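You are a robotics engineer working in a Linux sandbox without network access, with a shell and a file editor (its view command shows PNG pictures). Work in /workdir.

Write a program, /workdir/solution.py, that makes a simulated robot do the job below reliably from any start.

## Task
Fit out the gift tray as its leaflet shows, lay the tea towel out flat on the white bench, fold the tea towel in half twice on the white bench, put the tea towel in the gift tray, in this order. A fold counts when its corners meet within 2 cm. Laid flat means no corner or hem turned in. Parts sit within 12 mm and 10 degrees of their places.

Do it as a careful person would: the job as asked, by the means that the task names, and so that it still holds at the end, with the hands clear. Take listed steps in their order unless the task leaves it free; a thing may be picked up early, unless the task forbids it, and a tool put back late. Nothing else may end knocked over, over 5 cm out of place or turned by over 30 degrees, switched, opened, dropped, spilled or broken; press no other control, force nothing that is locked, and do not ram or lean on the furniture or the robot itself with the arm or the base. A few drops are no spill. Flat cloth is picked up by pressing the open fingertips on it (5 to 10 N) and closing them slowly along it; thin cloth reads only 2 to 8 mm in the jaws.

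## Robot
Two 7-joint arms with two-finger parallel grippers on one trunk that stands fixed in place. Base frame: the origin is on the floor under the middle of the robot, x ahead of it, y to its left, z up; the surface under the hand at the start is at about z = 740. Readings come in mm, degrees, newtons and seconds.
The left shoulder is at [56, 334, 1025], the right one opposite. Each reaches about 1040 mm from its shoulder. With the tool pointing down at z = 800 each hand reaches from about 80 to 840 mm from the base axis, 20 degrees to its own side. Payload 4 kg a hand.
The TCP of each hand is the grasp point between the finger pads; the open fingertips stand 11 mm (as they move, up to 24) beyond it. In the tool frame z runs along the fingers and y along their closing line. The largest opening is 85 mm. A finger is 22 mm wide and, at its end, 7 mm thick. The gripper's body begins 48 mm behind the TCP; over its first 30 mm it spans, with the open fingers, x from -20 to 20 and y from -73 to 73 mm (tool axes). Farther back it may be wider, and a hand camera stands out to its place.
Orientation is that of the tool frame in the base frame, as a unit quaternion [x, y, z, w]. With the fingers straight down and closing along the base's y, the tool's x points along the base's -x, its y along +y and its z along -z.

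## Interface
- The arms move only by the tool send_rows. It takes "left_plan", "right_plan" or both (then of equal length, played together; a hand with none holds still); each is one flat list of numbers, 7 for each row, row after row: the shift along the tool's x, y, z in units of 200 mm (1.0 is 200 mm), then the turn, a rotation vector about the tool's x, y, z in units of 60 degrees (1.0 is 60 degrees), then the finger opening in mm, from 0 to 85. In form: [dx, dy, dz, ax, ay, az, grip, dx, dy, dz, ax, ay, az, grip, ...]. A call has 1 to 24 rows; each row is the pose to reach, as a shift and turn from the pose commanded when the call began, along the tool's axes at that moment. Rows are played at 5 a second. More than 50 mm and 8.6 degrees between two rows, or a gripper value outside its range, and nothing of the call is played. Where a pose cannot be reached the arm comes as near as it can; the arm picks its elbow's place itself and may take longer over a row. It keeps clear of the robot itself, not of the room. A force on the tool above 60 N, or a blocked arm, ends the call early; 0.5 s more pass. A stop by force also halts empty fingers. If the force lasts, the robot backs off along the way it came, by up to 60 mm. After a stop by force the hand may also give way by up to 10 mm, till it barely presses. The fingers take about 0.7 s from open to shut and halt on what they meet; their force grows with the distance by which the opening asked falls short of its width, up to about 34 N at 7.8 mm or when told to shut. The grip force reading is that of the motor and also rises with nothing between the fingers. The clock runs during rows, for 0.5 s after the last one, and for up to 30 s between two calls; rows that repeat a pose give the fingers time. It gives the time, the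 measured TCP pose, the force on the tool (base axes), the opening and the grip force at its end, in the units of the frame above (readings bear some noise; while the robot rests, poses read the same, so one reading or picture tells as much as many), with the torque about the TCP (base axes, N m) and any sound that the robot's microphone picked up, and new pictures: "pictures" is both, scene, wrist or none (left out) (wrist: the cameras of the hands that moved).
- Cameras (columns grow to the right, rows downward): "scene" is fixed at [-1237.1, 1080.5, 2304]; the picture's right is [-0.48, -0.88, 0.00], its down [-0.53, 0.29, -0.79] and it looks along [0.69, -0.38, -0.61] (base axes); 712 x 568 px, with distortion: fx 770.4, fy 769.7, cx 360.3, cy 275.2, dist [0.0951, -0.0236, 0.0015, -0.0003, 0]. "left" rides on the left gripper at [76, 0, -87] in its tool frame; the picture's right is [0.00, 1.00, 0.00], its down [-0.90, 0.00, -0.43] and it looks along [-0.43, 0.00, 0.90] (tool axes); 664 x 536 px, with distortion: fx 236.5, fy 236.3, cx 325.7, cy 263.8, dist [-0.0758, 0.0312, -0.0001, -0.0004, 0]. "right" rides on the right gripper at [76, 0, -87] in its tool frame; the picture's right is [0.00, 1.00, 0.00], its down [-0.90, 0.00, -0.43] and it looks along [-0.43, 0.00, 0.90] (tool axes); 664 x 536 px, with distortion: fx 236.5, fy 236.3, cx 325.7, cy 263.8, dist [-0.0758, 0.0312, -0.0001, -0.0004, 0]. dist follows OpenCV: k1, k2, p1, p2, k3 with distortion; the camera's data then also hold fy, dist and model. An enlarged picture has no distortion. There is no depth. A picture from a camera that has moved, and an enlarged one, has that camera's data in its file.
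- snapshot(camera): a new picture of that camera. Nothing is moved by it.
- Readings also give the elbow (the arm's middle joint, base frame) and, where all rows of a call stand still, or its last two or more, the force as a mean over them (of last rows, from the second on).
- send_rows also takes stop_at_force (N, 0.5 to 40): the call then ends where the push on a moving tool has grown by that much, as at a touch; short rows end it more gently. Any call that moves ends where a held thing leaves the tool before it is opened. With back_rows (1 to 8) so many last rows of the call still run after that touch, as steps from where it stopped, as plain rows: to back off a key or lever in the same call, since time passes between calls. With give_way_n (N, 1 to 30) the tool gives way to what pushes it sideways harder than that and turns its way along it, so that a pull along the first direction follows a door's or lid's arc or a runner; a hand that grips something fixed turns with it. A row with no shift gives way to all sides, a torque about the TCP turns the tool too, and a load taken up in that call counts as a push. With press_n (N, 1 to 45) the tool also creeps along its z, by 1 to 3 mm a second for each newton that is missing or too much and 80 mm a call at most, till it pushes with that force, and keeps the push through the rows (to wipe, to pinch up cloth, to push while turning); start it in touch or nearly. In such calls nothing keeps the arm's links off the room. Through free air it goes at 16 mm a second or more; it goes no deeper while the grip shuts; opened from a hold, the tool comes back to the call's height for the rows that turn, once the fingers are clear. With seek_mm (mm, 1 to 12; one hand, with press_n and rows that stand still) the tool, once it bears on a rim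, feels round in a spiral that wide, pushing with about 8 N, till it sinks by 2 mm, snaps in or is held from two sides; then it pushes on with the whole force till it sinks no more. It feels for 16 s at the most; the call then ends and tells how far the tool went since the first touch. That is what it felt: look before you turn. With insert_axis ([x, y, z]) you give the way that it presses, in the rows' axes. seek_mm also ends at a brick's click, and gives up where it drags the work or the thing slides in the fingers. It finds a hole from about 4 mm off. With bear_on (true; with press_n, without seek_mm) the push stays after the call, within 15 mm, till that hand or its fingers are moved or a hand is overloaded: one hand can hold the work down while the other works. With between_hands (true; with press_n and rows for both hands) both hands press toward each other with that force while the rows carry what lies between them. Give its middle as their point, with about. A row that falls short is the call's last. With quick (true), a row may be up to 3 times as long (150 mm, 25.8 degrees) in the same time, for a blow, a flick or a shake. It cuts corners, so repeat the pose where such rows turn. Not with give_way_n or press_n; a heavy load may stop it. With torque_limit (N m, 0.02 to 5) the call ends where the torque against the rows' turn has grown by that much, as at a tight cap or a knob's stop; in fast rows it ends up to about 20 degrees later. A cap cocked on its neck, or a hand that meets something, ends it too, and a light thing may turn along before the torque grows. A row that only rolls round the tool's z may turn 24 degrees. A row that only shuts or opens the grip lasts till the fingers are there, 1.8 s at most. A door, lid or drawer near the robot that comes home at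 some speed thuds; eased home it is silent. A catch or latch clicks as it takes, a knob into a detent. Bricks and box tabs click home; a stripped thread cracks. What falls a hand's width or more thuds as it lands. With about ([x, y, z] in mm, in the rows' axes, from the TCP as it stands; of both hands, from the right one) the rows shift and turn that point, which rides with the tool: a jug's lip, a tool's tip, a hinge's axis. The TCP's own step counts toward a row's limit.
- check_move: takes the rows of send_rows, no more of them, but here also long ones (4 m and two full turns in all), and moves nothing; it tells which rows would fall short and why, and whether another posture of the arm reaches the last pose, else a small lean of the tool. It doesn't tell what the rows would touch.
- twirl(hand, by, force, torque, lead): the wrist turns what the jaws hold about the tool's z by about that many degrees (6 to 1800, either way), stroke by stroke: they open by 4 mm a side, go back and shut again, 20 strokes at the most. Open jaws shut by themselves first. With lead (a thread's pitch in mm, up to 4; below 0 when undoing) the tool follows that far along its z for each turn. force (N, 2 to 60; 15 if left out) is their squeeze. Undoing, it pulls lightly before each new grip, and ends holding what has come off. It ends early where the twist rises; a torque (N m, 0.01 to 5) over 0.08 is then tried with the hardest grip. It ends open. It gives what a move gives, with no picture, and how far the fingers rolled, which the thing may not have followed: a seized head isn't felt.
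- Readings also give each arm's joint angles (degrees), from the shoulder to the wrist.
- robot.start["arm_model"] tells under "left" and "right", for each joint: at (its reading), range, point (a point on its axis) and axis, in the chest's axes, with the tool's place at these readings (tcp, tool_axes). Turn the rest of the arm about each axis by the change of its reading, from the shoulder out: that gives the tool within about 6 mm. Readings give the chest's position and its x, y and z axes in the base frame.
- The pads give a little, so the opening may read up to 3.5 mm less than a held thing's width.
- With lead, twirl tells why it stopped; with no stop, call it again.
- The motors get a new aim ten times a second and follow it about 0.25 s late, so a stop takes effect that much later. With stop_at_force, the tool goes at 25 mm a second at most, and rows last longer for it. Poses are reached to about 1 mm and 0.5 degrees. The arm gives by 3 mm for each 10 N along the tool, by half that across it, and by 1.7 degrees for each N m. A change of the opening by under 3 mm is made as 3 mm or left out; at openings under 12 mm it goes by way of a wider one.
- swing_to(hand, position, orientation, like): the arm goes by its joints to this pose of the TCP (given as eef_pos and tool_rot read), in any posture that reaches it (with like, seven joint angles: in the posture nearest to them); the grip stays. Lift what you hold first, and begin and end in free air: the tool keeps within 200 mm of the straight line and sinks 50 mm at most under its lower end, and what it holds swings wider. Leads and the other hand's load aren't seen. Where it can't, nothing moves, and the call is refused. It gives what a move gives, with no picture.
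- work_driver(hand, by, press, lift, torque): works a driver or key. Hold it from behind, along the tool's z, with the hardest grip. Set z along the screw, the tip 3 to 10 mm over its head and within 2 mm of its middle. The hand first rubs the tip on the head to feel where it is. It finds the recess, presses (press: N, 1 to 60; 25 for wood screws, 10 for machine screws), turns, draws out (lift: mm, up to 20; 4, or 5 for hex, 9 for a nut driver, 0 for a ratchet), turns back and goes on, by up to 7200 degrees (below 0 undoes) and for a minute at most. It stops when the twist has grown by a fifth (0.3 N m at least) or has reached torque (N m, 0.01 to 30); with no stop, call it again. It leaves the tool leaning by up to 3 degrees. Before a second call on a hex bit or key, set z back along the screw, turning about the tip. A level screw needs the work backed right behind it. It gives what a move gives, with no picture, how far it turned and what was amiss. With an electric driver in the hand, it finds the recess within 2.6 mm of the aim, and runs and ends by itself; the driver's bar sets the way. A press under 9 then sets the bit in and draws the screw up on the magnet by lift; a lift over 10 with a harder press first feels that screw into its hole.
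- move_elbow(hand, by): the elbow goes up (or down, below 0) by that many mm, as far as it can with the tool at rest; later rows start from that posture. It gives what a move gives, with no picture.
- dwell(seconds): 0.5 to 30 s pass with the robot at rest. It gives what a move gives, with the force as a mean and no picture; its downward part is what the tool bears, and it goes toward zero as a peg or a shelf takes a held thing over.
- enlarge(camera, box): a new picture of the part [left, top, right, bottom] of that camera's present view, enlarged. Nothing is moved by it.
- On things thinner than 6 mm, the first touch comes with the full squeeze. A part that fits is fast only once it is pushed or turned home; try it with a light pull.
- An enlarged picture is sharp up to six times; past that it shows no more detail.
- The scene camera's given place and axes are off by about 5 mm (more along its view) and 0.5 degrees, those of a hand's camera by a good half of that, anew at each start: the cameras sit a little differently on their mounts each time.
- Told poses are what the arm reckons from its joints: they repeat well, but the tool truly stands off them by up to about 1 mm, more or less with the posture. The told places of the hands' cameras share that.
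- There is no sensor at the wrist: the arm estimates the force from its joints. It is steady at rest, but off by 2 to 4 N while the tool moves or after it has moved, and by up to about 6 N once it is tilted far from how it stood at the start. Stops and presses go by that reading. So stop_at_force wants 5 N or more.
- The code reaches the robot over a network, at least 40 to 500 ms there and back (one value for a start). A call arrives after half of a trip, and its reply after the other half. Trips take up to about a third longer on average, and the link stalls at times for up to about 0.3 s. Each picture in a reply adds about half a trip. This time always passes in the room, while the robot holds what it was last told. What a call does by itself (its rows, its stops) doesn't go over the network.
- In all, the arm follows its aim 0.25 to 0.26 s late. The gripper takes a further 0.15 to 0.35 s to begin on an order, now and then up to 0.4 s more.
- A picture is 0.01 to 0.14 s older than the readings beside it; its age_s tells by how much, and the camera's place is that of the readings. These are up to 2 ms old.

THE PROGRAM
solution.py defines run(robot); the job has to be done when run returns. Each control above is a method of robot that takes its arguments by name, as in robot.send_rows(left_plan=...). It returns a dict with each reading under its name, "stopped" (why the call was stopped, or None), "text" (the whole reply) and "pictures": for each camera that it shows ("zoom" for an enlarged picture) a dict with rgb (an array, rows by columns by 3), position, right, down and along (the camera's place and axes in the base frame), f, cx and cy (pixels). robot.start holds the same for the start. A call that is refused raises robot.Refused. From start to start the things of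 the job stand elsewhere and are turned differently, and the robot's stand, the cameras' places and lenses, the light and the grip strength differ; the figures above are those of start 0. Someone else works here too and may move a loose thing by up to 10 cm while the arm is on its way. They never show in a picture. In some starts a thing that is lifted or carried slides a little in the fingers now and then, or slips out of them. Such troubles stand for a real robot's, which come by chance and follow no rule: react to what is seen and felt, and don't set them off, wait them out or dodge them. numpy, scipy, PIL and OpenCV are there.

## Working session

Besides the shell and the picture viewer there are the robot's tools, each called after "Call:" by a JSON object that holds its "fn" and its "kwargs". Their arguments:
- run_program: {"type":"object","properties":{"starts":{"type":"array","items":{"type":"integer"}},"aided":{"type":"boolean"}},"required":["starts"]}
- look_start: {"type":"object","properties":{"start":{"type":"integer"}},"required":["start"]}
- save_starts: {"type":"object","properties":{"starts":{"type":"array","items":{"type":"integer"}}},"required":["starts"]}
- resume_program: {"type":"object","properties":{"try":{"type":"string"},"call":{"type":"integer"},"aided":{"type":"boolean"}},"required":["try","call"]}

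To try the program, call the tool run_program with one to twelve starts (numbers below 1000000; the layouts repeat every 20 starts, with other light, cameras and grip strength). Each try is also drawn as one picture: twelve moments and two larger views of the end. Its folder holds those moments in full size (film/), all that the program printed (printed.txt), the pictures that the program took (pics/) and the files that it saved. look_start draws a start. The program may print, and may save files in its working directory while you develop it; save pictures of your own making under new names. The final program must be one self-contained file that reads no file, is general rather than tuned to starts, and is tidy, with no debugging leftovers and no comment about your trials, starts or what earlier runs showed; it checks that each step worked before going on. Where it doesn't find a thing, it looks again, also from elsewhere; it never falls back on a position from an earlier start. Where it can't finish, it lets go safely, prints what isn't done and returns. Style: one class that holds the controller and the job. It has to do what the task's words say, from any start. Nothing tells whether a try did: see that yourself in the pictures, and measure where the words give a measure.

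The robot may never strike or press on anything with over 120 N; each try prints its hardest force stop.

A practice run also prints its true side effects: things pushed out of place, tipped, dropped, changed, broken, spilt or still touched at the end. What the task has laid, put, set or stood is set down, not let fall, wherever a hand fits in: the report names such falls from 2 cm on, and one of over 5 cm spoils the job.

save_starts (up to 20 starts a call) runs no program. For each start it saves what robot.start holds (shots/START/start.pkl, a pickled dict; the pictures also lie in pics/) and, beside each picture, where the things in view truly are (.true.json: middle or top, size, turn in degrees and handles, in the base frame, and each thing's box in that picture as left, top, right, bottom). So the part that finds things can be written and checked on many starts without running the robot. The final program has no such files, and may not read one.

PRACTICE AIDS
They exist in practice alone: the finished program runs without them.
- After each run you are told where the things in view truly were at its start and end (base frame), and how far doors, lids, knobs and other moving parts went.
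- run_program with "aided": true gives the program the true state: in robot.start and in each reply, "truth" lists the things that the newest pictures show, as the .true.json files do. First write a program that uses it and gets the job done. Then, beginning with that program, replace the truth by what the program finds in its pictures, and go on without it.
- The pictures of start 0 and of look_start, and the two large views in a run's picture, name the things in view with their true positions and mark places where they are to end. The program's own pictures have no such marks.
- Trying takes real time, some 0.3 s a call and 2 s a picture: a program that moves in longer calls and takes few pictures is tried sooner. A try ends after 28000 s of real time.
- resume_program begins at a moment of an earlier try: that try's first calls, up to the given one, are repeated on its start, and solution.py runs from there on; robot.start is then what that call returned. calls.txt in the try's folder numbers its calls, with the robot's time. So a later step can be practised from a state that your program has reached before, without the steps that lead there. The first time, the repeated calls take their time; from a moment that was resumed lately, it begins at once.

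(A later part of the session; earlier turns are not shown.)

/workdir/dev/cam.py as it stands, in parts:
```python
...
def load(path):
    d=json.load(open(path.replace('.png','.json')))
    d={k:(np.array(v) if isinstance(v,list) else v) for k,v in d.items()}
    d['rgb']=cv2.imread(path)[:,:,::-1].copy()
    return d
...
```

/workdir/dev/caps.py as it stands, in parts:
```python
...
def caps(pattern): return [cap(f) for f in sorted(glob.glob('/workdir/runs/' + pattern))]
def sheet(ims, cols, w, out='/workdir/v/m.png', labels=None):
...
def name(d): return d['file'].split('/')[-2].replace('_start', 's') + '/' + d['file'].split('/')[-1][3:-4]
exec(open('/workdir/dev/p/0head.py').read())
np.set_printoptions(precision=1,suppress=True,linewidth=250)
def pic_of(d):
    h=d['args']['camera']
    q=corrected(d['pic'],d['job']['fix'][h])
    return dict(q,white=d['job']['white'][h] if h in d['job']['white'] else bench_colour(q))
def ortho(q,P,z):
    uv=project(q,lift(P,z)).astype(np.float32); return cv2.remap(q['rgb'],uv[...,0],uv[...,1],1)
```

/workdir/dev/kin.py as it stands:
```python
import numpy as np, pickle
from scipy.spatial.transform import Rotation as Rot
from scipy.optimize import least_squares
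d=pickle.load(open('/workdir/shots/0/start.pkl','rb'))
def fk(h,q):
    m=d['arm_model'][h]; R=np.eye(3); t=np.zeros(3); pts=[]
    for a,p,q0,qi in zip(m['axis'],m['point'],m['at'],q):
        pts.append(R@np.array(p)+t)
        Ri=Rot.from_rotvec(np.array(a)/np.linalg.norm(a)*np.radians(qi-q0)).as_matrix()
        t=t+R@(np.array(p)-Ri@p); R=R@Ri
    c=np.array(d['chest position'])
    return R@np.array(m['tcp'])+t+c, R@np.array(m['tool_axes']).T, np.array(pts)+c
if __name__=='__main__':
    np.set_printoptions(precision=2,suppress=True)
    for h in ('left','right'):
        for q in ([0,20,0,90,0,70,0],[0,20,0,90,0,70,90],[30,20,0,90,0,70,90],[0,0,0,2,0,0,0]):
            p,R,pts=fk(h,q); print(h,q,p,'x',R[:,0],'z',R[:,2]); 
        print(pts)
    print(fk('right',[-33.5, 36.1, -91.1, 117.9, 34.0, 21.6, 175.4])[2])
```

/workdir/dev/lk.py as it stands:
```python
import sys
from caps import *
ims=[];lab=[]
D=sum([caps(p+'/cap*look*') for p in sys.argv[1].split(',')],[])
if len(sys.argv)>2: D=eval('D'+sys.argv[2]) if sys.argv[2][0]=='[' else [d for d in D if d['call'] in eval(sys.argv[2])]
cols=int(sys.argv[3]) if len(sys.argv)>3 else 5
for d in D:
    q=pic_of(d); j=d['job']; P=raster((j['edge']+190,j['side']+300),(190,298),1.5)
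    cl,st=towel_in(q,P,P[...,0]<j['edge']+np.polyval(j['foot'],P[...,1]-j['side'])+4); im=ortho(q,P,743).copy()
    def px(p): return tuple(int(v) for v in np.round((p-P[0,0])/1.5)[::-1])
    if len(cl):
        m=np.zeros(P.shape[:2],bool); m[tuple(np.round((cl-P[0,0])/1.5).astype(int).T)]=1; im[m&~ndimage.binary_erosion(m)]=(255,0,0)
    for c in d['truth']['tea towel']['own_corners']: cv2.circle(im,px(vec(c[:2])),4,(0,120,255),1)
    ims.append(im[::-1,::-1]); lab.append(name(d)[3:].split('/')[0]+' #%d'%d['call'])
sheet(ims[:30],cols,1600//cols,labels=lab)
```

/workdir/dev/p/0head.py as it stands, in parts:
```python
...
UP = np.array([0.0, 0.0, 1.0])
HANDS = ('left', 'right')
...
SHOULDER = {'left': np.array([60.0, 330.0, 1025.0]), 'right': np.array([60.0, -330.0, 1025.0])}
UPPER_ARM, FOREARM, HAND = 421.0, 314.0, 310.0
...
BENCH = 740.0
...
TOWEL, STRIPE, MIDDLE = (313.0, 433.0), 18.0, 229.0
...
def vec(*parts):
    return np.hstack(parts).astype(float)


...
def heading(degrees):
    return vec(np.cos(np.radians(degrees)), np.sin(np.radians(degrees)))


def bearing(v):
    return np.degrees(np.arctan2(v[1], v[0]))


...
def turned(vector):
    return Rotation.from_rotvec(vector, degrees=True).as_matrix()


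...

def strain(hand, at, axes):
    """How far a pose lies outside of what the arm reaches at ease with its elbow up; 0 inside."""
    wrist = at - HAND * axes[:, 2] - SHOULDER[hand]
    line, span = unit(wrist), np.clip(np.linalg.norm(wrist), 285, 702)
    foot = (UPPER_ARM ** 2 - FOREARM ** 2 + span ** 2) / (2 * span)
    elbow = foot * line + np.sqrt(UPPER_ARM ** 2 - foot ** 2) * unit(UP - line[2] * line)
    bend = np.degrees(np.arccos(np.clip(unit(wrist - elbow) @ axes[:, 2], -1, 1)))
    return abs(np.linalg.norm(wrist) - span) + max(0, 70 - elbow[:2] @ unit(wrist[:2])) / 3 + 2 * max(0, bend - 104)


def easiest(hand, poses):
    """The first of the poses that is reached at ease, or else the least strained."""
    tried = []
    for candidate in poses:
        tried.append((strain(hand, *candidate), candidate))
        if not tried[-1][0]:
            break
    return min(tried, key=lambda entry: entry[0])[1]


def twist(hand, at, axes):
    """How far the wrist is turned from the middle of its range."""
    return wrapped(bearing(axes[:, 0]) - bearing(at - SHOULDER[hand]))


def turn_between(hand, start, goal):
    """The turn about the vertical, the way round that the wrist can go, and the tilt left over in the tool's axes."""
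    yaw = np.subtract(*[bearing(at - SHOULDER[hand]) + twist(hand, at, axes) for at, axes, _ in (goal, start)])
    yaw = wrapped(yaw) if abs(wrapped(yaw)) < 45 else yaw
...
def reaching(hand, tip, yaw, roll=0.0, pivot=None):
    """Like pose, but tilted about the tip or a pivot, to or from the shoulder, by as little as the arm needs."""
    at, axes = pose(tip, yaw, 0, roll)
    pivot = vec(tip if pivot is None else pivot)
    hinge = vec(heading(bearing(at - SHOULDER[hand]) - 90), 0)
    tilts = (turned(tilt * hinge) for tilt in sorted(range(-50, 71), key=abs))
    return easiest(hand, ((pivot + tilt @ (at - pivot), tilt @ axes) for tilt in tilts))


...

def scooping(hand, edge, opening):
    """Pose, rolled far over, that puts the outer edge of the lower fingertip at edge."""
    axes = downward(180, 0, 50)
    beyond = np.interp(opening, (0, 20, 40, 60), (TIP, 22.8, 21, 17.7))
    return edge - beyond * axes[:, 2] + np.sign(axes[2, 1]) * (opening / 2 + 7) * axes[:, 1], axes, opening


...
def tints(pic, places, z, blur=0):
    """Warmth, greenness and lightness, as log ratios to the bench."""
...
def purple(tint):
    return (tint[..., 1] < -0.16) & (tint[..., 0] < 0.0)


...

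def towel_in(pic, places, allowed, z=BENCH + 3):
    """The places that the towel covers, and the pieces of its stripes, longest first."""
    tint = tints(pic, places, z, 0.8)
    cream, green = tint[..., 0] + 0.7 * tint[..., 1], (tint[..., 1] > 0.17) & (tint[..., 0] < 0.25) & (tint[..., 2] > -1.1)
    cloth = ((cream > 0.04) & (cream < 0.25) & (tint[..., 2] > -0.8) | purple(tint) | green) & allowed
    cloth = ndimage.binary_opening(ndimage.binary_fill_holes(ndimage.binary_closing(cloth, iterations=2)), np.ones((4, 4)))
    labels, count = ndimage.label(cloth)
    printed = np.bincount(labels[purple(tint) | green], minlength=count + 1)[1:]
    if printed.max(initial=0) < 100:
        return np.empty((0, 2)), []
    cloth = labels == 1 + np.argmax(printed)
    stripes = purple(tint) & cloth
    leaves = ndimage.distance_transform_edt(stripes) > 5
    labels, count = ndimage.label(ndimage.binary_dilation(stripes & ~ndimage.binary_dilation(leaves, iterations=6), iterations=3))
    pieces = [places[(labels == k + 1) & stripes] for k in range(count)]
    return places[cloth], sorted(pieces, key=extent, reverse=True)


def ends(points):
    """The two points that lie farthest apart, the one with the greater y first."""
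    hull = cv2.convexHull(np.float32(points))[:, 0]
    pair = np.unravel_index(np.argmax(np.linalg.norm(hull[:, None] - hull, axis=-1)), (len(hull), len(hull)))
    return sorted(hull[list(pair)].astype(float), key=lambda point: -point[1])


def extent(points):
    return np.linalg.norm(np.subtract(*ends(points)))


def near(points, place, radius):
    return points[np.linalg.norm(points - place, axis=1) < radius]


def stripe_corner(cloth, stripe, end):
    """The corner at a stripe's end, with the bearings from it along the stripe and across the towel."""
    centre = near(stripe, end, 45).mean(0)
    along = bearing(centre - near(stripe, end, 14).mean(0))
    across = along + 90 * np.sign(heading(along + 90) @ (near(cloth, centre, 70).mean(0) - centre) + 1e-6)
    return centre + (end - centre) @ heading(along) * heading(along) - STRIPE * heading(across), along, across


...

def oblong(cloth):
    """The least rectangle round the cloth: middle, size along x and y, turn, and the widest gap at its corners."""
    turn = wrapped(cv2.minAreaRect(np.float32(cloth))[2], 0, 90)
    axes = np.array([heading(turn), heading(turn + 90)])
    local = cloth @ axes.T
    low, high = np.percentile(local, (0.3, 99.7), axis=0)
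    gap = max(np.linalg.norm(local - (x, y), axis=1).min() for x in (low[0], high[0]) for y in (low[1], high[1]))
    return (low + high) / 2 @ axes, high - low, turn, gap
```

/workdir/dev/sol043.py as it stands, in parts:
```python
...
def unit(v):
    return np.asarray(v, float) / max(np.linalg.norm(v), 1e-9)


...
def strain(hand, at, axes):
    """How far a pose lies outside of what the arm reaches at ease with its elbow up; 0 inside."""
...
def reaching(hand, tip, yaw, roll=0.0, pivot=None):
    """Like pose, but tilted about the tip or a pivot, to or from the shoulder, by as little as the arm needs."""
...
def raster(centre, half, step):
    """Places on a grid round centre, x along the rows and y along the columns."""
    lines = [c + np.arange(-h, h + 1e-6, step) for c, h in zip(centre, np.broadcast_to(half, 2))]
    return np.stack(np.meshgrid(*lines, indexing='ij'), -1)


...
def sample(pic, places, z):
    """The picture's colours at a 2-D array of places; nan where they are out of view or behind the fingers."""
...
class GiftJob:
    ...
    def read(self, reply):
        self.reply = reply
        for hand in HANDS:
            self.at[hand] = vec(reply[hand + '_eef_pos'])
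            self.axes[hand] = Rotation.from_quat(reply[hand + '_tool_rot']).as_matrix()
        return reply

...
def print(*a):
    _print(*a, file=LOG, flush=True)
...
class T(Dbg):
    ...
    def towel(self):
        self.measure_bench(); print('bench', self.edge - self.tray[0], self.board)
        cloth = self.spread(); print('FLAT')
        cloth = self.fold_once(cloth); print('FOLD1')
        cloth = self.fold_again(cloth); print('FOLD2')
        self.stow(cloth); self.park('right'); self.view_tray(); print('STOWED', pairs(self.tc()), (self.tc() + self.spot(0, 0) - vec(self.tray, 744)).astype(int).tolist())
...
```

```bash
cd /workdir/dev; for k in 5 6 7 8; do echo "--- e$k"; cut -c1-230 e$k.py | head -32; done; cd ../runs; for r in 007 008 009 010; do echo "== $r"; cat ${r}_start*/printed.txt ${r}_start*/log.txt 2>/dev/null | grep -i -E "open|corner" | cut -c1-190 | tail -5; done
```

```text
--- e5
class Job(Exp):
    def lay(self, opening, centre, mode, steps):
        X, Y = 185, 155
        c = self.corners(); near = c[np.argsort(c[:, 0])[:2]]; near = near[np.argsort(near[:, 1])]
        self.pinch({'right': (near[0, :2] + V(centre, 17), -90), 'left': (near[1, :2] + V(centre, -17), 90)}, opening, steps)
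        d = (self.tip('left')[1] - self.tip('right')[1]) / 2 + 1
        d = 204
        yl, yr = Y + 238 + d, Y + 238 - d
        def both(way, **k): return self.carry({'right': [(x, yr, z) for x, z in way], 'left': [(x, yl, z) for x, z in way]}, **k)
        both([(X + 60, 800), (X + 150, 1070), (X - 20, 1070), (X - 20, 1010)], step=35)
        self.show('edge', 'left'); self.show('edge', 'right'); c = self.corners()
        end = X + 300 - (20 if mode == 3 else 0)
        both([(X + 30, 970), (X + 200, 810), (end - 5, 765), (end, 758 if mode == 2 else 744)], step=25)
        self.show('laid', 'left'); self.corners()
        hands = list(self.p)
        if mode == 2:
            self.move({h: [(self.p[h] + V(10, 0, 0), None, 24), (self.p[h] + V(15, 0, 5),), (self.p[h] + V(15, 0, 110),)] for h in hands})
        else:
            rows = {h: [(self.p[h], self.R[h], 0)] * 3 + [(self.p[h] + V(g / 2, 0, 0), self.R[h], g) for g in (opening / 2, opening)] for h in hands}
            if mode == 3:
                for h in hands: rows[h] += [(self.p[h] + V(opening / 2 + s, 0, 0), self.R[h], opening) for s in (5, 10, 15, 20)]
            self.play(rows, press_n=4)
            self.move({h: [(self.p[h] + V(0, 0, 15),), (self.p[h] + V(0, 0, 110),)] for h in hands})
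        self.carry({'right': [(400, -20, 1000)], 'left': [(X + 220, Y + 260, 1080)]})
        self.zoom('left', [170, 0, 490, 290])
        print('variant', opening, centre, mode)
    def run(self):
        self.carry({'left': [(405, 415, 1080)]})
        for v in [(30, 3, 2, 1), (30, 3, 1, 2), (20, 17, 3, 2), (24, 0, 2, 1), (24, 12, 3, 1)]:
            self.lay(*v)
        self.corners()
def run(robot):
--- e6
class Job(Exp):
    def test(self, x, y, opening, steps, press=7):
        h = 'left'
        print('variant', x, y, opening, steps, press)
        self.pinch({h: (V(x, y), 90)}, opening, steps, press)
        p = self.p[h]
        self.go(h, p + UP * 20); self.show('lifted', h)
        self.zoom(h, [266, 240, 386, 340])
        self.go(h, p + UP * 2)
        self.play({h: [(self.p[h], self.R[h], 0)] * 2 + [(self.p[h], self.R[h], opening)]}, press_n=5)
        self.move({h: [(self.p[h] + V(0, 0, 25),)]})
        self.zoom(h, [246, 180, 406, 313])
    def run(self):
        def hem(y): return 218 + (y - 167) / 43.6
        self.go('left', *at('left', V(260, 500, 850), 90))
        for y, c, o, s, f in [(585, 3, 30, 3, 7), (500, 10, 30, 3, 7), (420, 19, 24, 1, 7), (340, 19, 24, 3, 7), (260, 14, 16, 2, 7), (190, 15, 30, 1, 7), (230, 150, 20, 2, 7), (380, 150, 30, 1, 7), (530, 150, 24, 2, 10)]:
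            self.test(hem(y) + c, y, o, s, f)
        self.top(185 + 200, 155 + 235)
def run(robot):
    Job(robot).run()
--- e7
class Job(Exp):
    def both(self, way, yl, yr, **k): return self.carry({'right': [(x, yr, z) for x, z in way], 'left': [(x, yl, z) for x, z in way]}, **k)
    def view(self):
        self.carry({'right': [(400, 0, 950)], 'left': [(400, 420, 1080)]})
        self.zoom('left', [170, 0, 490, 290]); return self.corners()
    def run(self):
        X, Y = 185, 155
        yl, yr = 583, 188
        self.pinch({'right': (V(430, yr), -90), 'left': (V(430, yl), 90)}, 46, 3)
        self.both([(400, 790), (385, 840)], yl + 3, yr - 2, step=20, hold=2)
        self.snap('scene'); self.corners()
        self.both([(385, 820), (345, 775), (315, 746)], yl + 3, yr - 2, step=15)
        self.snap('scene'); self.corners()
        self.release(self.p, 30)
        c = self.view()
        far = c[np.argsort(c[:, 0])[2:]]; far = far[np.argsort(far[:, 1])]
        spots = {'right': far[0, :2] + V(-11, 16), 'left': far[1, :2] + V(-11, -16)}
        self.move({h: [at(h, V(*s, 830), YAW[h]) + (0,), at(h, V(*s, 748), YAW[h])] for h, s in spots.items()})
        ends = {'right': V(515, 168 + 14), 'left': V(515, 608 - 14)}
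        rows = {h: [(self.p[h], self.R[h], 0)] * 4 + [(self.p[h] + V(*(ends[h] - spots[h]) * s, 0), self.R[h], 0) for s in np.linspace(0, 1, 11)[1:]] for h in spots}
        self.play(rows, press_n=6)
        self.show('wiped', 'left'); self.show('wiped', 'right')
        self.move({h: [(self.p[h] + UP * 110,)] for h in self.p})
        self.view()
def run(robot):
    Job(robot).run()
--- e8
class Job(Exp):
    def both(self, way, yl, yr, **k): return self.carry({'right': [(x, yr, z) for x, z in way], 'left': [(x, yl, z) for x, z in way]}, **k)
    def view(self):
        self.carry({'right': [(400, 0, 950)], 'left': [(400, 420, 1080)]})
        self.zoom('left', [170, 0, 490, 290]); return self.corners()
    def wipe(self, spots, ends, press=6):
        self.move({h: [at(h, V(*s, 830), YAW[h]) + (0,), at(h, V(*s, 748), YAW[h])] for h, s in spots.items()})
        n = int(max(np.linalg.norm(ends[h] - spots[h]) for h in spots) / 12) + 2
        rows = {h: [(self.p[h], self.R[h], 0)] * 4 + [(self.p[h] + V(*(ends[h] - spots[h]) * s, 0), self.R[h], 0) for s in np.linspace(0, 1, n)[1:]] for h in spots}
        self.play(rows, press_n=press)
        for h in spots: self.show('wiped', h)
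        self.move({h: [(self.p[h] + UP * 110,)] for h in spots})
    def run(self):
        X, Y = 185, 155
        self.show('start', 'left'); self.show('start', 'right')
        d = np.linalg.norm(self.tip('left') - self.tip('right')) / 2
        yl, yr = Y + 238 + d, Y + 238 - d
        self.both([(X + 330, 1070)], yl, yr, step=30, hold=3)
        self.snap('scene'); self.corners()
        self.both([(X + 320, 1035), (X + 250, 1000), (X + 10, 790), (X - 35, 765)], yl, yr, step=25)
        self.show('end', 'left'); self.show('end', 'right')
        self.snap('scene'); self.corners()
        self.release(self.p, 40)
        c = self.view()
        far = c[np.argsort(c[:, 0])[2:]]; far = far[np.argsort(far[:, 1])]
        spots = {'right': far[0, :2] + V(-13, 16), 'left': far[1, :2] + V(-13, -16)}
        self.wipe(spots, {h: V(X + 320, s[1]) for h, s in spots.items()})
        self.view()
def run(robot):
    Job(robot).run()
== 007
== 008
== 009
== 010
```

```bash
cd /workdir/dev; cat > t16.py <<'E'
from caps import *
import kin
print(kin.d['arm_model']['left']['range'])
def info(hand,at,axes):
    wrist = at - HAND * axes[:, 2] - SHOULDER[hand]
    line, span = unit(wrist), np.linalg.norm(wrist)
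    foot = (UPPER_ARM ** 2 - FOREARM ** 2 + span ** 2) / (2 * span)
    elbow = foot * line + np.sqrt(max(0,UPPER_ARM ** 2 - foot ** 2)) * unit(UP - line[2] * line)
    bend = np.degrees(np.arccos(np.clip(unit(wrist - elbow) @ axes[:, 2], -1, 1)))
    return 'tilt %d span %d elbow %d bend %d strain %d'%(np.degrees(np.arccos(-axes[2,2])),span,elbow[:2]@unit(wrist[:2]),bend,strain(hand,at,axes))
for X,Y in ((180,5),(180,155),(230,5),(280,55)):
    for p in ((-15,401,320),(10,401,320),(-11,490,290),(60,401,335),(max(175,420-X),-90,570),(max(175,420-X),-60,560),(23,401,10)):
        print(X,Y,p,info('left',*reaching('left',vec(X+p[0],Y+p[1],740+p[2]),180)))
E
python3 t16.py; grep -h "short" ../runs/04[0-3]*/log.txt | sed 's/.*\] \[\(.*\)\]$/\1/' | awk '{print $6}' | sort -n | tail -3
```

```text
[[-175.0, 175.0], [-126.0, 126.0], [-175.0, 175.0], [2.0, 145.0], [-175.0, 175.0], [-117.0, 117.0], [-175.0, 175.0]]
180 5 (-15, 401, 320) tilt 42 span 452 elbow 68 bend 107 strain 6
180 5 (10, 401, 320) tilt 39 span 465 elbow 70 bend 106 strain 4
180 5 (-11, 490, 290) tilt 29 span 468 elbow 74 bend 97 strain 0
180 5 (60, 401, 335) tilt 32 span 499 elbow 69 bend 106 strain 5
180 5 (240, -90, 570) tilt 27 span 700 elbow 136 bend 97 strain 0
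180 5 (240, -60, 560) tilt 23 span 699 elbow 134 bend 101 strain 0
180 5 (23, 401, 10) tilt 21 span 288 elbow 241 bend 30 strain 0
180 155 (-15, 401, 320) tilt 23 span 510 elbow 73 bend 99 strain 0
180 155 (10, 401, 320) tilt 20 span 514 elbow 73 bend 98 strain 0
180 155 (-11, 490, 290) tilt 7 span 502 elbow 70 bend 82 strain 0
180 155 (60, 401, 335) tilt 15 span 531 elbow 70 bend 97 strain 0
180 155 (240, -90, 570) tilt 20 span 680 elbow 71 bend 104 strain 0
180 155 (240, -60, 560) tilt 18 span 672 elbow 59 bend 104 strain 4
180 155 (23, 401, 10) tilt 1 span 285 elbow 210 bend 14 strain 0
230 5 (-15, 401, 320) tilt 35 span 476 elbow 68 bend 105 strain 2
230 5 (10, 401, 320) tilt 32 span 489 elbow 73 bend 104 strain 0
230 5 (-11, 490, 290) tilt 24 span 481 elbow 74 bend 95 strain 0
230 5 (60, 401, 335) tilt 24 span 520 elbow 75 bend 103 strain 0
230 5 (190, -90, 570) tilt 27 span 700 elbow 136 bend 97 strain 0
230 5 (190, -60, 560) tilt 23 span 699 elbow 134 bend 101 strain 0
230 5 (23, 401, 10) tilt 13 span 286 elbow 221 bend 24 strain 0
280 55 (-15, 401, 320) tilt 23 span 506 elbow 71 bend 100 strain 0
280 55 (10, 401, 320) tilt 20 span 515 elbow 75 bend 98 strain 0
280 55 (-11, 490, 290) tilt 13 span 499 elbow 72 bend 87 strain 0
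280 55 (60, 401, 335) tilt 13 span 535 elbow 70 bend 95 strain 0
280 55 (175, -90, 570) tilt 27 span 698 elbow 130 bend 98 strain 0
280 55 (175, -60, 560) tilt 23 span 699 elbow 131 bend 102 strain 0
280 55 (23, 401, 10) tilt 0 span 285 elbow 210 bend 13 strain 0
118.
118.
118.
```

```bash
cd /workdir/dev; cat > t17.py <<'E'
from caps import *
for s,call in ((12,228),(4,302),(3,100)):
    d=[d for d in caps('043_start%d/cap*look*'%s) if d['call']==call][0]
    q=pic_of(d); j=d['job']; print(s,'white',np.exp(q['white'])-4, 'right',np.exp(j['white']['right'])-4)
    for y in (200,350,455):
        P=np.array([[[j['edge']+x+dx,j['side']+y] for dx in range(-3,4)] for x in (45,90,170,220,265,310,335)],float)
        print(y,np.median(sample(q,P,743),1).astype(int).tolist())
import glob
for f in sorted(glob.glob('/workdir/runs/04[03]_start*/cap008*')):
    w=pickle.load(open(f,'rb'))['job']['white']; print(f.split('/')[3],*[(np.exp(w[h])-4).astype(int) for h in w])
E
python3 t17.py
```

```text
12 white [248.7 234.  218.4] right [196.2 186.8 175.9]
200 [[224, 210, 189], [223, 208, 188], [235, 221, 201], [240, 224, 205], [240, 227, 207], [148, 110, 174], [246, 237, 225]]
350 [[229, 213, 195], [230, 215, 196], [237, 224, 202], [240, 227, 208], [243, 229, 211], [150, 110, 177], [244, 236, 225]]
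455 [[228, 217, 204], [232, 221, 210], [241, 231, 221], [237, 228, 219], [243, 233, 224], [244, 235, 226], [243, 236, 225]]
4 white [203.6 204.6 195.4] right [205.2 199.7 189.2]
200 [[231, 231, 220], [230, 231, 221], [235, 238, 229], [159, 159, 153], [171, 168, 151], [225, 220, 200], [172, 168, 151]]
350 [[241, 244, 234], [243, 244, 235], [248, 249, 240], [251, 254, 245], [241, 242, 233], [250, 251, 242], [249, 250, 241]]
455 [[248, 249, 240], [251, 253, 247], [255, 254, 250], [253, 254, 248], [252, 253, 247], [247, 249, 243], [250, 251, 242]]
3 white [192.2 181.9 163. ] right [187.4 179.6 160.1]
200 [[197, 184, 166], [195, 183, 165], [198, 188, 171], [143, 134, 120], [205, 191, 164], [205, 191, 162], [205, 188, 161]]
350 [[206, 194, 176], [206, 194, 175], [212, 199, 179], [154, 142, 145], [184, 171, 145], [217, 200, 171], [222, 205, 178]]
455 [[209, 197, 178], [212, 200, 181], [219, 206, 188], [212, 200, 181], [215, 204, 186], [220, 207, 188], [221, 210, 190]]
040_start0 [215 207 197] [179 169 159]
040_start1 [161 155 143] [189 183 170]
040_start12 [248 234 218] [196 186 175]
040_start16 [166 159 148] [151 146 133]
040_start3 [192 182 163] [187 179 159]
040_start5 [179 170 151] [136 128 110]
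043_start0 [215 207 197] [179 169 160]
043_start1 [161 155 143] [189 184 171]
043_start12 [248 234 218] [196 186 175]
043_start15 [164 152 139] [175 163 151]
043_start17 [213 200 180] [183 178 165]
043_start2 [167 160 147] [166 164 155]
043_start3 [192 181 162] [187 179 160]
043_start4 [203 204 195] [205 199 189]
043_start5 [179 170 151] [136 127 110]
043_start6 [187 179 171] [154 146 138]
043_start8 [191 182 169] [179 179 175]
043_start9 [167 162 151] [155 145 132]
```

```bash
cd /workdir/dev; cp -r p p043; python3 - <<'E'
import re
s=open('p/0head.py').read()
old=s[s.index('def strain('):s.index('def easiest(')]
new='''def posture(hand, at, axes):
    """Where wrist and elbow are, from the shoulder, with the elbow as high as it goes."""
    wrist = at - HAND * axes[:, 2] - SHOULDER[hand]
    line, span = unit(wrist), np.clip(np.linalg.norm(wrist), 200, 730)
    foot = (UPPER_ARM ** 2 - FOREARM ** 2 + span ** 2) / (2 * span)
    return wrist, foot * line + np.sqrt(UPPER_ARM ** 2 - foot ** 2) * unit(UP - line[2] * line)


def strain(hand, at, axes, reach=685):
    """How far a pose lies outside of what the arm reaches at ease with its elbow up; 0 inside."""
    wrist, elbow = posture(hand, at, axes)
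    span, bend = np.linalg.norm(wrist), np.degrees(np.arccos(np.clip(unit(wrist - elbow) @ axes[:, 2], -1, 1)))
    return abs(span - np.clip(span, 285, reach)) + max(0, 70 - elbow[:2] @ unit(wrist[:2])) / 3 + 2 * max(0, bend - 104)


'''
s=s.replace(old,new)
old=s[s.index('def easiest('):s.index('def twist(')]
s=s.replace(old,'')
old=s[s.index('    tilts = (turned(tilt * hinge)'):s.index('def scooping(')]
new='''    tried = []
    for tilt in sorted(range(-50, 71), key=abs):
        tilted = pivot + turned(tilt * hinge) @ (at - pivot), turned(tilt * hinge) @ axes
        tried.append((strain(hand, *tilted), tilted))
        if not tried[-1][0]:
            break
    return min(tried, key=lambda entry: entry[0])[1]


def hull(opening):
    """The hand's outermost points in the tool's frame: fingertips, knuckles, body and camera."""
    rings = ((0, 11, opening / 2 + 7, 21), (0, 14, opening / 2 + 24, -22), (0, 20, opening / 2 + 38, -48), (76, 22, 26, -72))
    return np.array([(middle + i * x, j * y, z) for middle, x, y, z in rings for i in (-1, 1) for j in (-1, 1)])


'''
s=s.replace(old,new)
old=s[s.index('def towel_in('):s.index('    labels, count = ndimage.label(cloth)')]
new='''def towel_in(pic, places, allowed, z=BENCH + 3):
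    """The places that the towel covers, and the pieces of its stripes, longest first."""
    tint = tints(pic, places, z, 0.8)
    cream, green = tint[..., 0] + 0.7 * tint[..., 1], (tint[..., 1] > 0.17) & (tint[..., 0] < 0.25) & (tint[..., 2] > -1.1)
    for level in np.arange(-0.1, 0.5, 0.025):
        # Highlights lose their colour, the bench's cast included.
        band = (tint[..., 2] >= level) & (tint[..., 2] < level + 0.025) & allowed
        if band.sum() > 300:
            cream[band] -= min(0, np.percentile(cream[band], 15) + 0.008)
    cloth = ((cream > 0.04) & (cream < 0.25) & (tint[..., 2] > -0.8) | purple(tint) | green) & allowed
    cloth = ndimage.binary_opening(ndimage.binary_fill_holes(ndimage.binary_closing(cloth, iterations=2)), np.ones((4, 4)))
'''
s=s.replace(old,new)
open('p/0head.py','w').write(s)
E
sed -i 's/P=raster((j\[.edge.\]+190,j\[.side.\]+300),(190,298),1.5)/P=raster((j["edge"]+195,j["side"]+300),(219,298),1.5)/' lk.py
python3 lk.py 043_start12,043_start4,043_start6,043_start8,043_start15,043_start3 '(222,228,240,246,256,211,302,317,345,168,174,184,136,154,160,144,100,128)' 6
```

```text
(no output)
```

View /workdir/v/m.png

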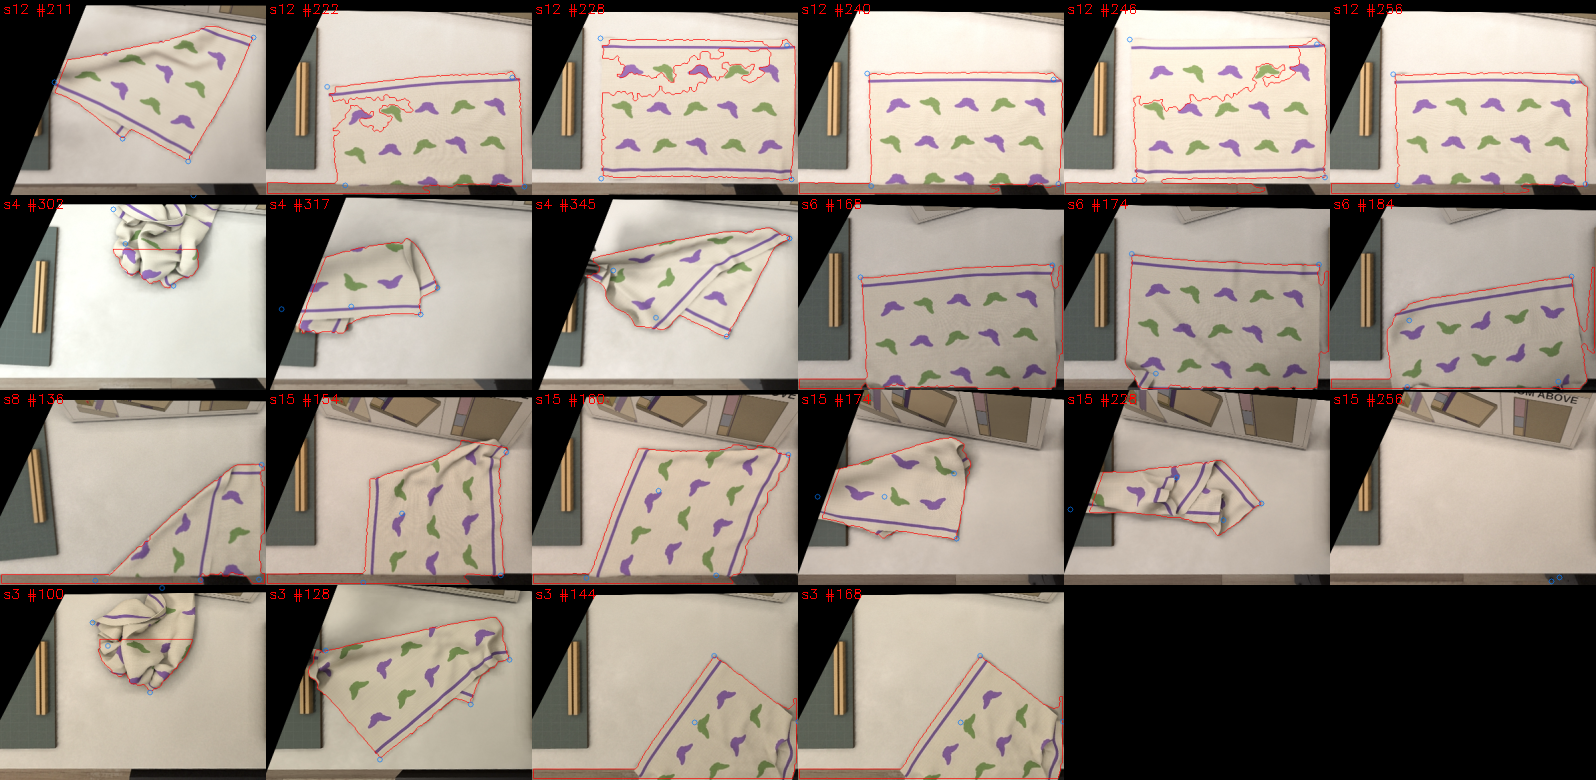

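```bash
cd /workdir/dev; cat > t18.py <<'E'
from caps import *
ims=[];lab=[]
for d in caps('043_start12/cap*look*'):
    if d['call'] not in (211,222,228,240,246,256): continue
    q=pic_of(d); j=d['job']; c=np.array(d['truth']['tea towel']['own_corners'])
    P=raster(c[3,:2],(55,55),0.4); im=np.ascontiguousarray(ortho(q,P,743)[::-1,::-1]); im=np.clip((im.astype(float)-120)*1.9,0,255).astype(np.uint8)
    cv2.circle(im,(137,137),4,(255,0,0),1); ims.append(im); lab.append('%d %s'%(d['call'],c[3]))
sheet(ims,6,266,labels=lab); print({k:v for k,v in d['truth']['tea towel'].items()})
E
python3 t18.py
```

```text
{'name': 'tea towel', 'centre': [331.0, 240.0, 734.0], 'corners': [[220.0, 447.0, 710.0], [225.0, 27.0, 725.0], [475.0, 47.0, 741.0], [478.0, 458.0, 741.0]], 'top_z': 752.0, 'own_corners': [[230.0, 27.0, 679.0], [227.0, 449.0, 680.0], [478.0, 458.0, 741.0], [462.0, 55.0, 741.0]], 'lies_open': 0.83}
```

View /workdir/v/m.png

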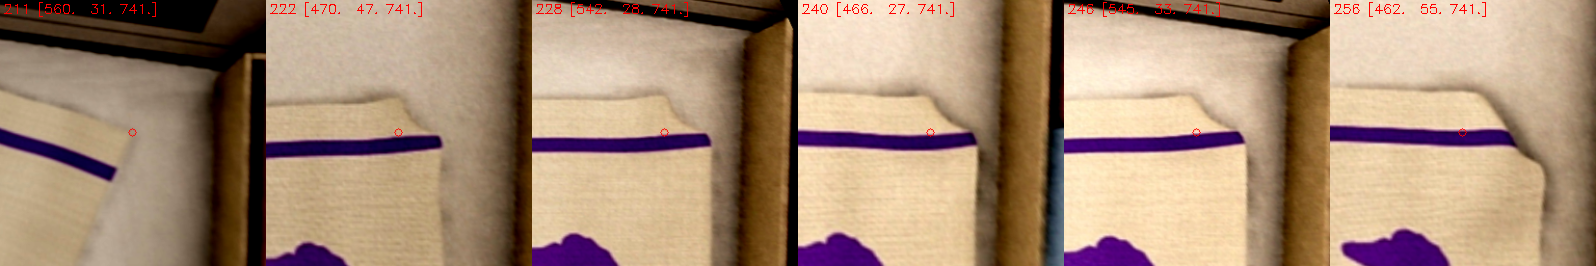

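```bash
cd /workdir/dev; python3 - <<'E'
s=open('p/0head.py').read()
old=s[s.index('    for level in np.arange(-0.1, 0.5, 0.025):'):s.index('    labels, count = ndimage.label(cloth)')]
new='''    # Highlights lose their colour, the bench's cast included.
    peak, offset = tint[..., 2] + tint[..., 0] / 2, 0.0
    for level in np.arange(-0.1, 0.5, 0.02):
        band = (peak >= level) & (peak < level + 0.02) & allowed & ~purple(tint)
        offset = min(offset, np.percentile(cream[band], 12) + 0.005) if band.sum() > 400 else offset
        cream[band] -= offset
    cloth = ((cream > 0.04) & (cream < 0.25) & (tint[..., 2] > -0.8) | purple(tint) | green) & allowed
    cloth = ndimage.binary_opening(ndimage.binary_fill_holes(ndimage.binary_closing(cloth, iterations=3)), np.ones((4, 4)))
'''
s=s.replace(old,new)
old=s[s.index('def stripe_corner('):s.index('def oblong(')]
new='''def stripe_corner(cloth, stripe, end, body=None):
    """The corner at a stripe's end, with the bearings from it along the stripe and across the towel."""
    centre = near(stripe, end, 45).mean(0)
    along = bearing(centre - near(stripe, end, 14).mean(0))
    body = near(cloth, centre, 70).mean(0) - centre if body is None else body
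    across = along + 90 * np.sign(heading(along + 90) @ body + 1e-6)
    return centre + (end - centre) @ heading(along) * heading(along) - STRIPE * heading(across), along, across


def hem_corners(cloth, stripe):
    """The corners at both ends of a stripe that runs from left to right, and whether the towel lies beyond it."""
    left, right = ends(stripe)
    out = heading(bearing(left - right) - 90)
    aside = (near(cloth, (left + right) / 2, 150) - left) @ out
    beyond = np.sum(aside > 30) > np.sum(aside < -30)
    return {hand: stripe_corner(cloth, stripe, end, out if beyond else -out) for hand, end in zip(HANDS, (left, right))}, beyond


def free_corners(cloth, stripes):
    """The corners at those ends of stripes that stick out of the towel's outline, the barest first."""
    corners = [stripe_corner(cloth, stripe, end) for stripe in stripes if extent(stripe) > 20 for end in ends(stripe)]
    covers = [len(near(cloth, corner[0], 60)) * 1.5 ** 2 / (np.pi * 60 ** 2) for corner in corners]
    return [corners[k] for k in np.argsort(covers) if 0.12 < covers[k] < 0.4]


def outermost(cloth, stripes, way):
    """The corner that sticks out farthest at that bearing, with the bearings of its hems."""
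    point = cloth[np.argmax(cloth @ heading(way))]
    for corner in free_corners(cloth, stripes):
        if np.linalg.norm(corner[0] - point) < 16:
            return corner
    inward = bearing(near(cloth, point, 55).mean(0) - point)
    return point, inward - 45, inward + 45


def flaw(cloth, stripe):
    """By how much a long hem falls short, in its length or at a corner, of lying out straight."""
    gaps = [np.linalg.norm(cloth - point, axis=1).min() for point, _, _ in hem_corners(cloth, stripe)[0].values()]
    return max(TOWEL[1] - extent(stripe) - 4, *gaps)


'''
s=s.replace(old,new)
open('p/0head.py','w').write(s)
E
sed -i 's/P=raster((j\["edge"\]+195,j\["side"\]+300),(219,298),1.5)/P=raster((j["edge"]+210,j["side"]+300),(210,298),1.5)/; s/P\[...,0\]<j\[.edge.\]+np.polyval(j\[.foot.\],P\[...,1\]-j\[.side.\])+4/P[...,0]<j["edge"]+np.polyval(j["foot"] if j["foot"][1]!=290 else (0,400),np.clip(P[...,1]-j["side"],20,370))+4/' lk.py
python3 - <<'E'
s=open('/workdir/dev/lk.py').read()
s=s.replace("    ims.append(im[::-1,::-1]); lab.append(name(d)[3:].split('/')[0]+' #%d'%d['call'])",
"""    fc=free_corners(cl,st) if len(cl) else []
    for i,c in enumerate(fc[:3]):
        cv2.line(im,px(c[0]),px(c[0]+36*heading(c[1])),(0,200,0) if i==0 else (255,160,0),2); cv2.line(im,px(c[0]),px(c[0]+18*heading(c[2])),(0,200,0) if i==0 else (255,160,0),2)
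    ims.append(im[::-1,::-1]); lab.append(name(d)[3:].split('/')[0]+' #%d '%d['call']+' '.join('%d'%flaw(cl,p) for p in st[:2] if extent(p)>380))""")
open('/workdir/dev/lk.py','w').write(s)
E
python3 lk.py 043_start12,043_start4,043_start6,043_start8,043_start15,043_start3,043_start0,043_start2,043_start9 '(222,228,240,246,256,302,168,174,201,214,100,97,107,110,155)' 6
```

```text
(no output)
```

View /workdir/v/m.png

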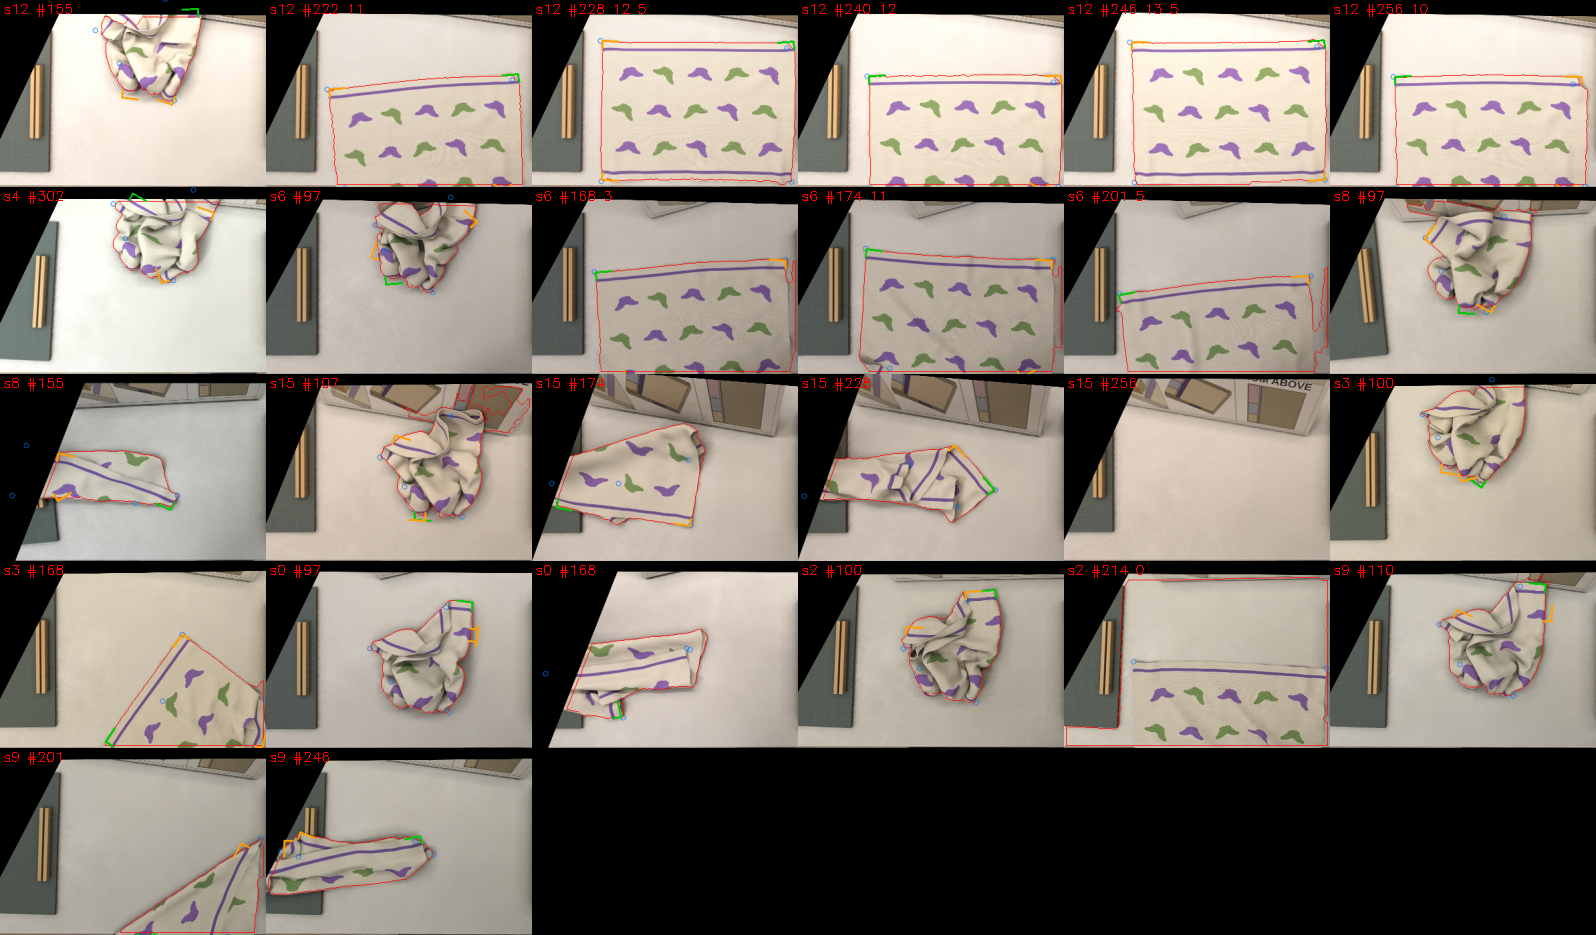

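```bash
cd /workdir/dev; python3 - <<'E'
s=open('p/0head.py').read()
s=s.replace("""    peak, offset = tint[..., 2] + tint[..., 0] / 2, 0.0
    for level in np.arange(-0.1, 0.5, 0.02):
        band = (peak >= level) & (peak < level + 0.02) & allowed & ~purple(tint)
""","""    peak, offset = np.exp(pic['white'].max() + tint[..., 2] + tint[..., 0] / 2), 0.0
    for level in range(226, 290, 5):
        band = (peak >= level) & (peak < level + 5) & allowed
""")
old=s[s.index('def free_corners('):s.index('def flaw(')]
new='''def outermost(cloth, stripes, way):
    """The corner that sticks out farthest at that bearing, with the bearings of its hems."""
    point = cloth[np.argmax(cloth @ heading(way))]
    for stripe in stripes:
        for end in ends(stripe):
            if extent(stripe) > 30 and np.linalg.norm(end - point) < 32:
                corner = stripe_corner(cloth, stripe, end)
                if np.linalg.norm(corner[0] - point) < 16:
                    return corner
    inward = bearing(near(cloth, point, 55).mean(0) - point)
    return point, inward - 45, inward + 45


def tips(cloth, stripes):
    """The corners of the towel's outline, the sharpest first."""
    return sorted((outermost(cloth, stripes, way) for way in range(0, 360, 20)), key=lambda corner: len(near(cloth, corner[0], 60)))


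'''
s=s.replace(old,new)
open('p/0head.py','w').write(s)
s=open('lk.py').read()
s=s.replace("fc=free_corners(cl,st) if len(cl) else []","fc=tips(cl,st) if len(cl) else []; fc=[c for c in fc if c[0][0]<j['edge']+370]").replace("fc[:3]","fc[:4]")
open('lk.py','w').write(s)
E
python3 lk.py 043_start12,043_start4,043_start6,043_start8,043_start15,043_start3,043_start0,043_start2,043_start9,043_start17,043_start1,043_start5 '(228,246,302,214,100,97,107,110,155,105,133,152)' 6
```

```text
(no output)
```

View /workdir/v/m.png

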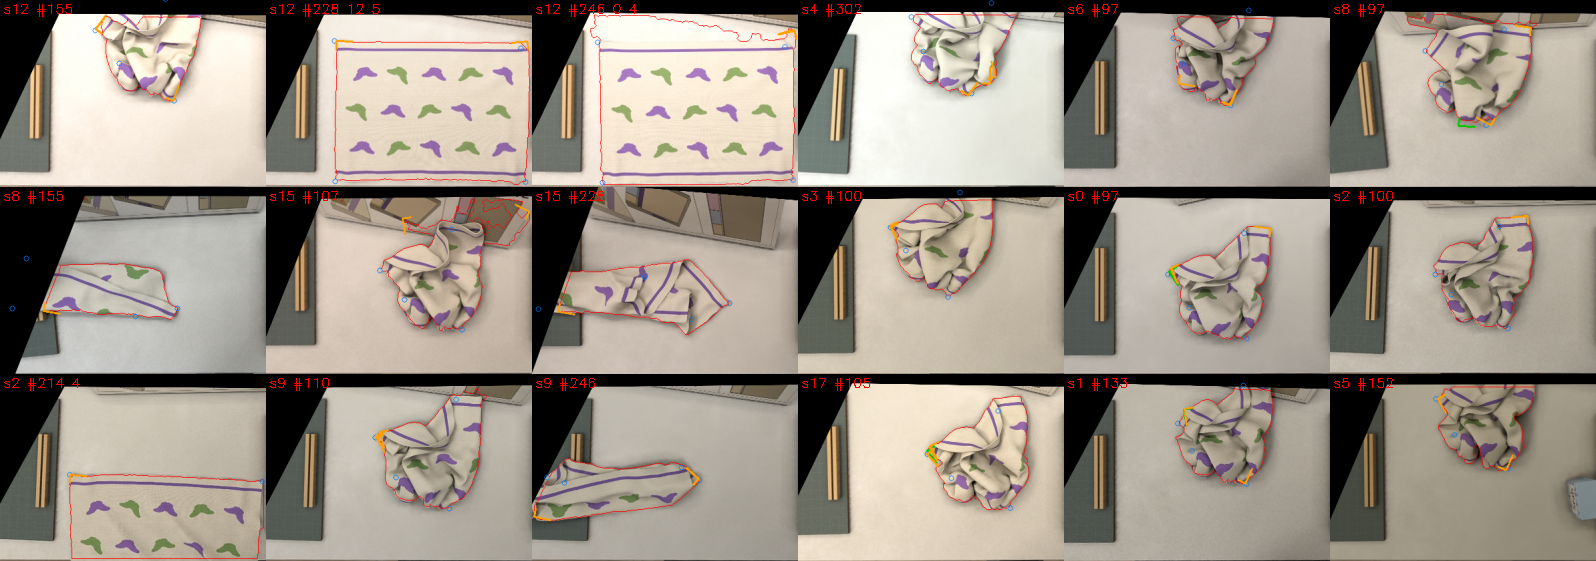

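```bash
cd /workdir/dev; cat > t19.py <<'E'
from caps import *
for s,call in ((12,228),(12,246),(4,302),(17,105)):
    d=[d for d in caps('043_start%d/cap*look*'%s) if d['call']==call][0]
    q=pic_of(d); j=d['job']; P=raster((j["edge"]+190,j["side"]+300),(190,298),1.5)
    tint=tints(q,P,743,0.8); cream=tint[...,0]+0.7*tint[...,1]; peak=np.exp(q['white'].max()+tint[...,2]+tint[...,0]/2)
    print(s,call)
    for l in range(216,275,5):
        b=(peak>=l)&(peak<l+5)
        if b.sum()>50: print('  ',l,b.sum(),(np.percentile(cream[b],(2,12,30,50,70,90,98))*1000).astype(int))
E
python3 t19.py
```

```text
12 228
   216 1871 [-112  -46  -17   -4   52   75  414]
   221 3852 [-61 -20  10  49  57  65 393]
   226 8435 [-39 -27  39  49  54  60 390]
   231 12093 [-36 -23  39  45  49  54 404]
   236 12664 [-41 -21  35  40  44  49  55]
   241 13241 [-47 -39  19  25  29  37  44]
   246 13670 [-59 -53 -48   7  16  21  26]
   251 1610 [-66 -61 -58 -56 -54 -49   7]
12 246
   216 1004 [-166  -90  -12    5   28  146  453]
   221 1027 [-144  -78  -17    2   49  144  454]
   226 1375 [-131  -55  -11    4   58  106  437]
   231 1836 [-104  -30   -9   19   55   68  420]
   236 4394 [-58 -16  35  51  55  62 383]
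   241 8007 [-39 -27  31  48  51  58 386]
   246 11371 [-38 -24  40  44  47  52  89]
   251 11353 [-36  25  37  40  42  47  54]
   256 9438 [-29  18  26  31  35  39  45]
   261 9328 [-22   8  17  20  23  29  33]
   266 3818 [-24 -18 -14   9  15  20  24]
   271 1821 [-22 -18 -16 -15 -12  -9  -6]
4 302
   216 2529 [ -8  -1   3  13  23  81 102]
   221 3002 [ -6   0   4  12  18  78 108]
   226 5790 [-6  0  1  6 14 65 84]
   231 9929 [-6 -1  1  5 11 14 78]
   236 9741 [-11  -5  -2   0   5  13  78]
   241 8068 [-25 -14  -9  -8  -4  64  77]
   246 9203 [-28 -18 -12 -10 -10  51 370]
   251 7702 [-29 -25 -16 -12 -11  47 373]
   256 4163 [-19 -14  -9  -6  -2  46  54]
   261 6906 [-5 -2  0  0  0  0  0]
   266 1382 [0 0 0 0 0 0 0]
17 105
   216 6810 [-10  -4   0   6  11  20  82]
   221 4296 [-15  -9  -2   3   9  70  99]
   226 5548 [-16 -12  -7  -1   3  70 409]
   231 8323 [-17  -9  -3   0   2  70 429]
   236 10952 [-20 -14  -6  -2   0  65  80]
   241 8141 [-21 -15  -9  -5   0  71  77]
   246 13878 [-22 -17 -13 -10  -6   0  73]
   251 989 [-24 -17 -14 -12 -10  -1  71]
```

```bash
cd /workdir/dev; python3 - <<'E'
s=open('p/0head.py').read()
old=s[s.index("    peak, offset = np.exp("):s.index("    cloth = ndimage.binary_opening(ndimage.binary_fill_holes")]
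new='''    peak = np.nan_to_num(np.exp(pic['white'].max() + tint[..., 2] + tint[..., 0] / 2))
    least = 0.04 + np.clip((peak - 215) / 35, 0, 1) * (min(0, np.median(cream[peak > np.percentile(peak, 97)])) - 0.012)
    cloth = ((cream > least) & (cream < 0.25) & (tint[..., 2] > -0.8) | purple(tint) | green) & allowed
'''
s=s.replace(old,new)
open('p/0head.py','w').write(s)
E
python3 lk.py 043_start12,043_start4,043_start17 '(222,228,240,246,256,302,105,155,192)' 6
```

```text
(no output)
```

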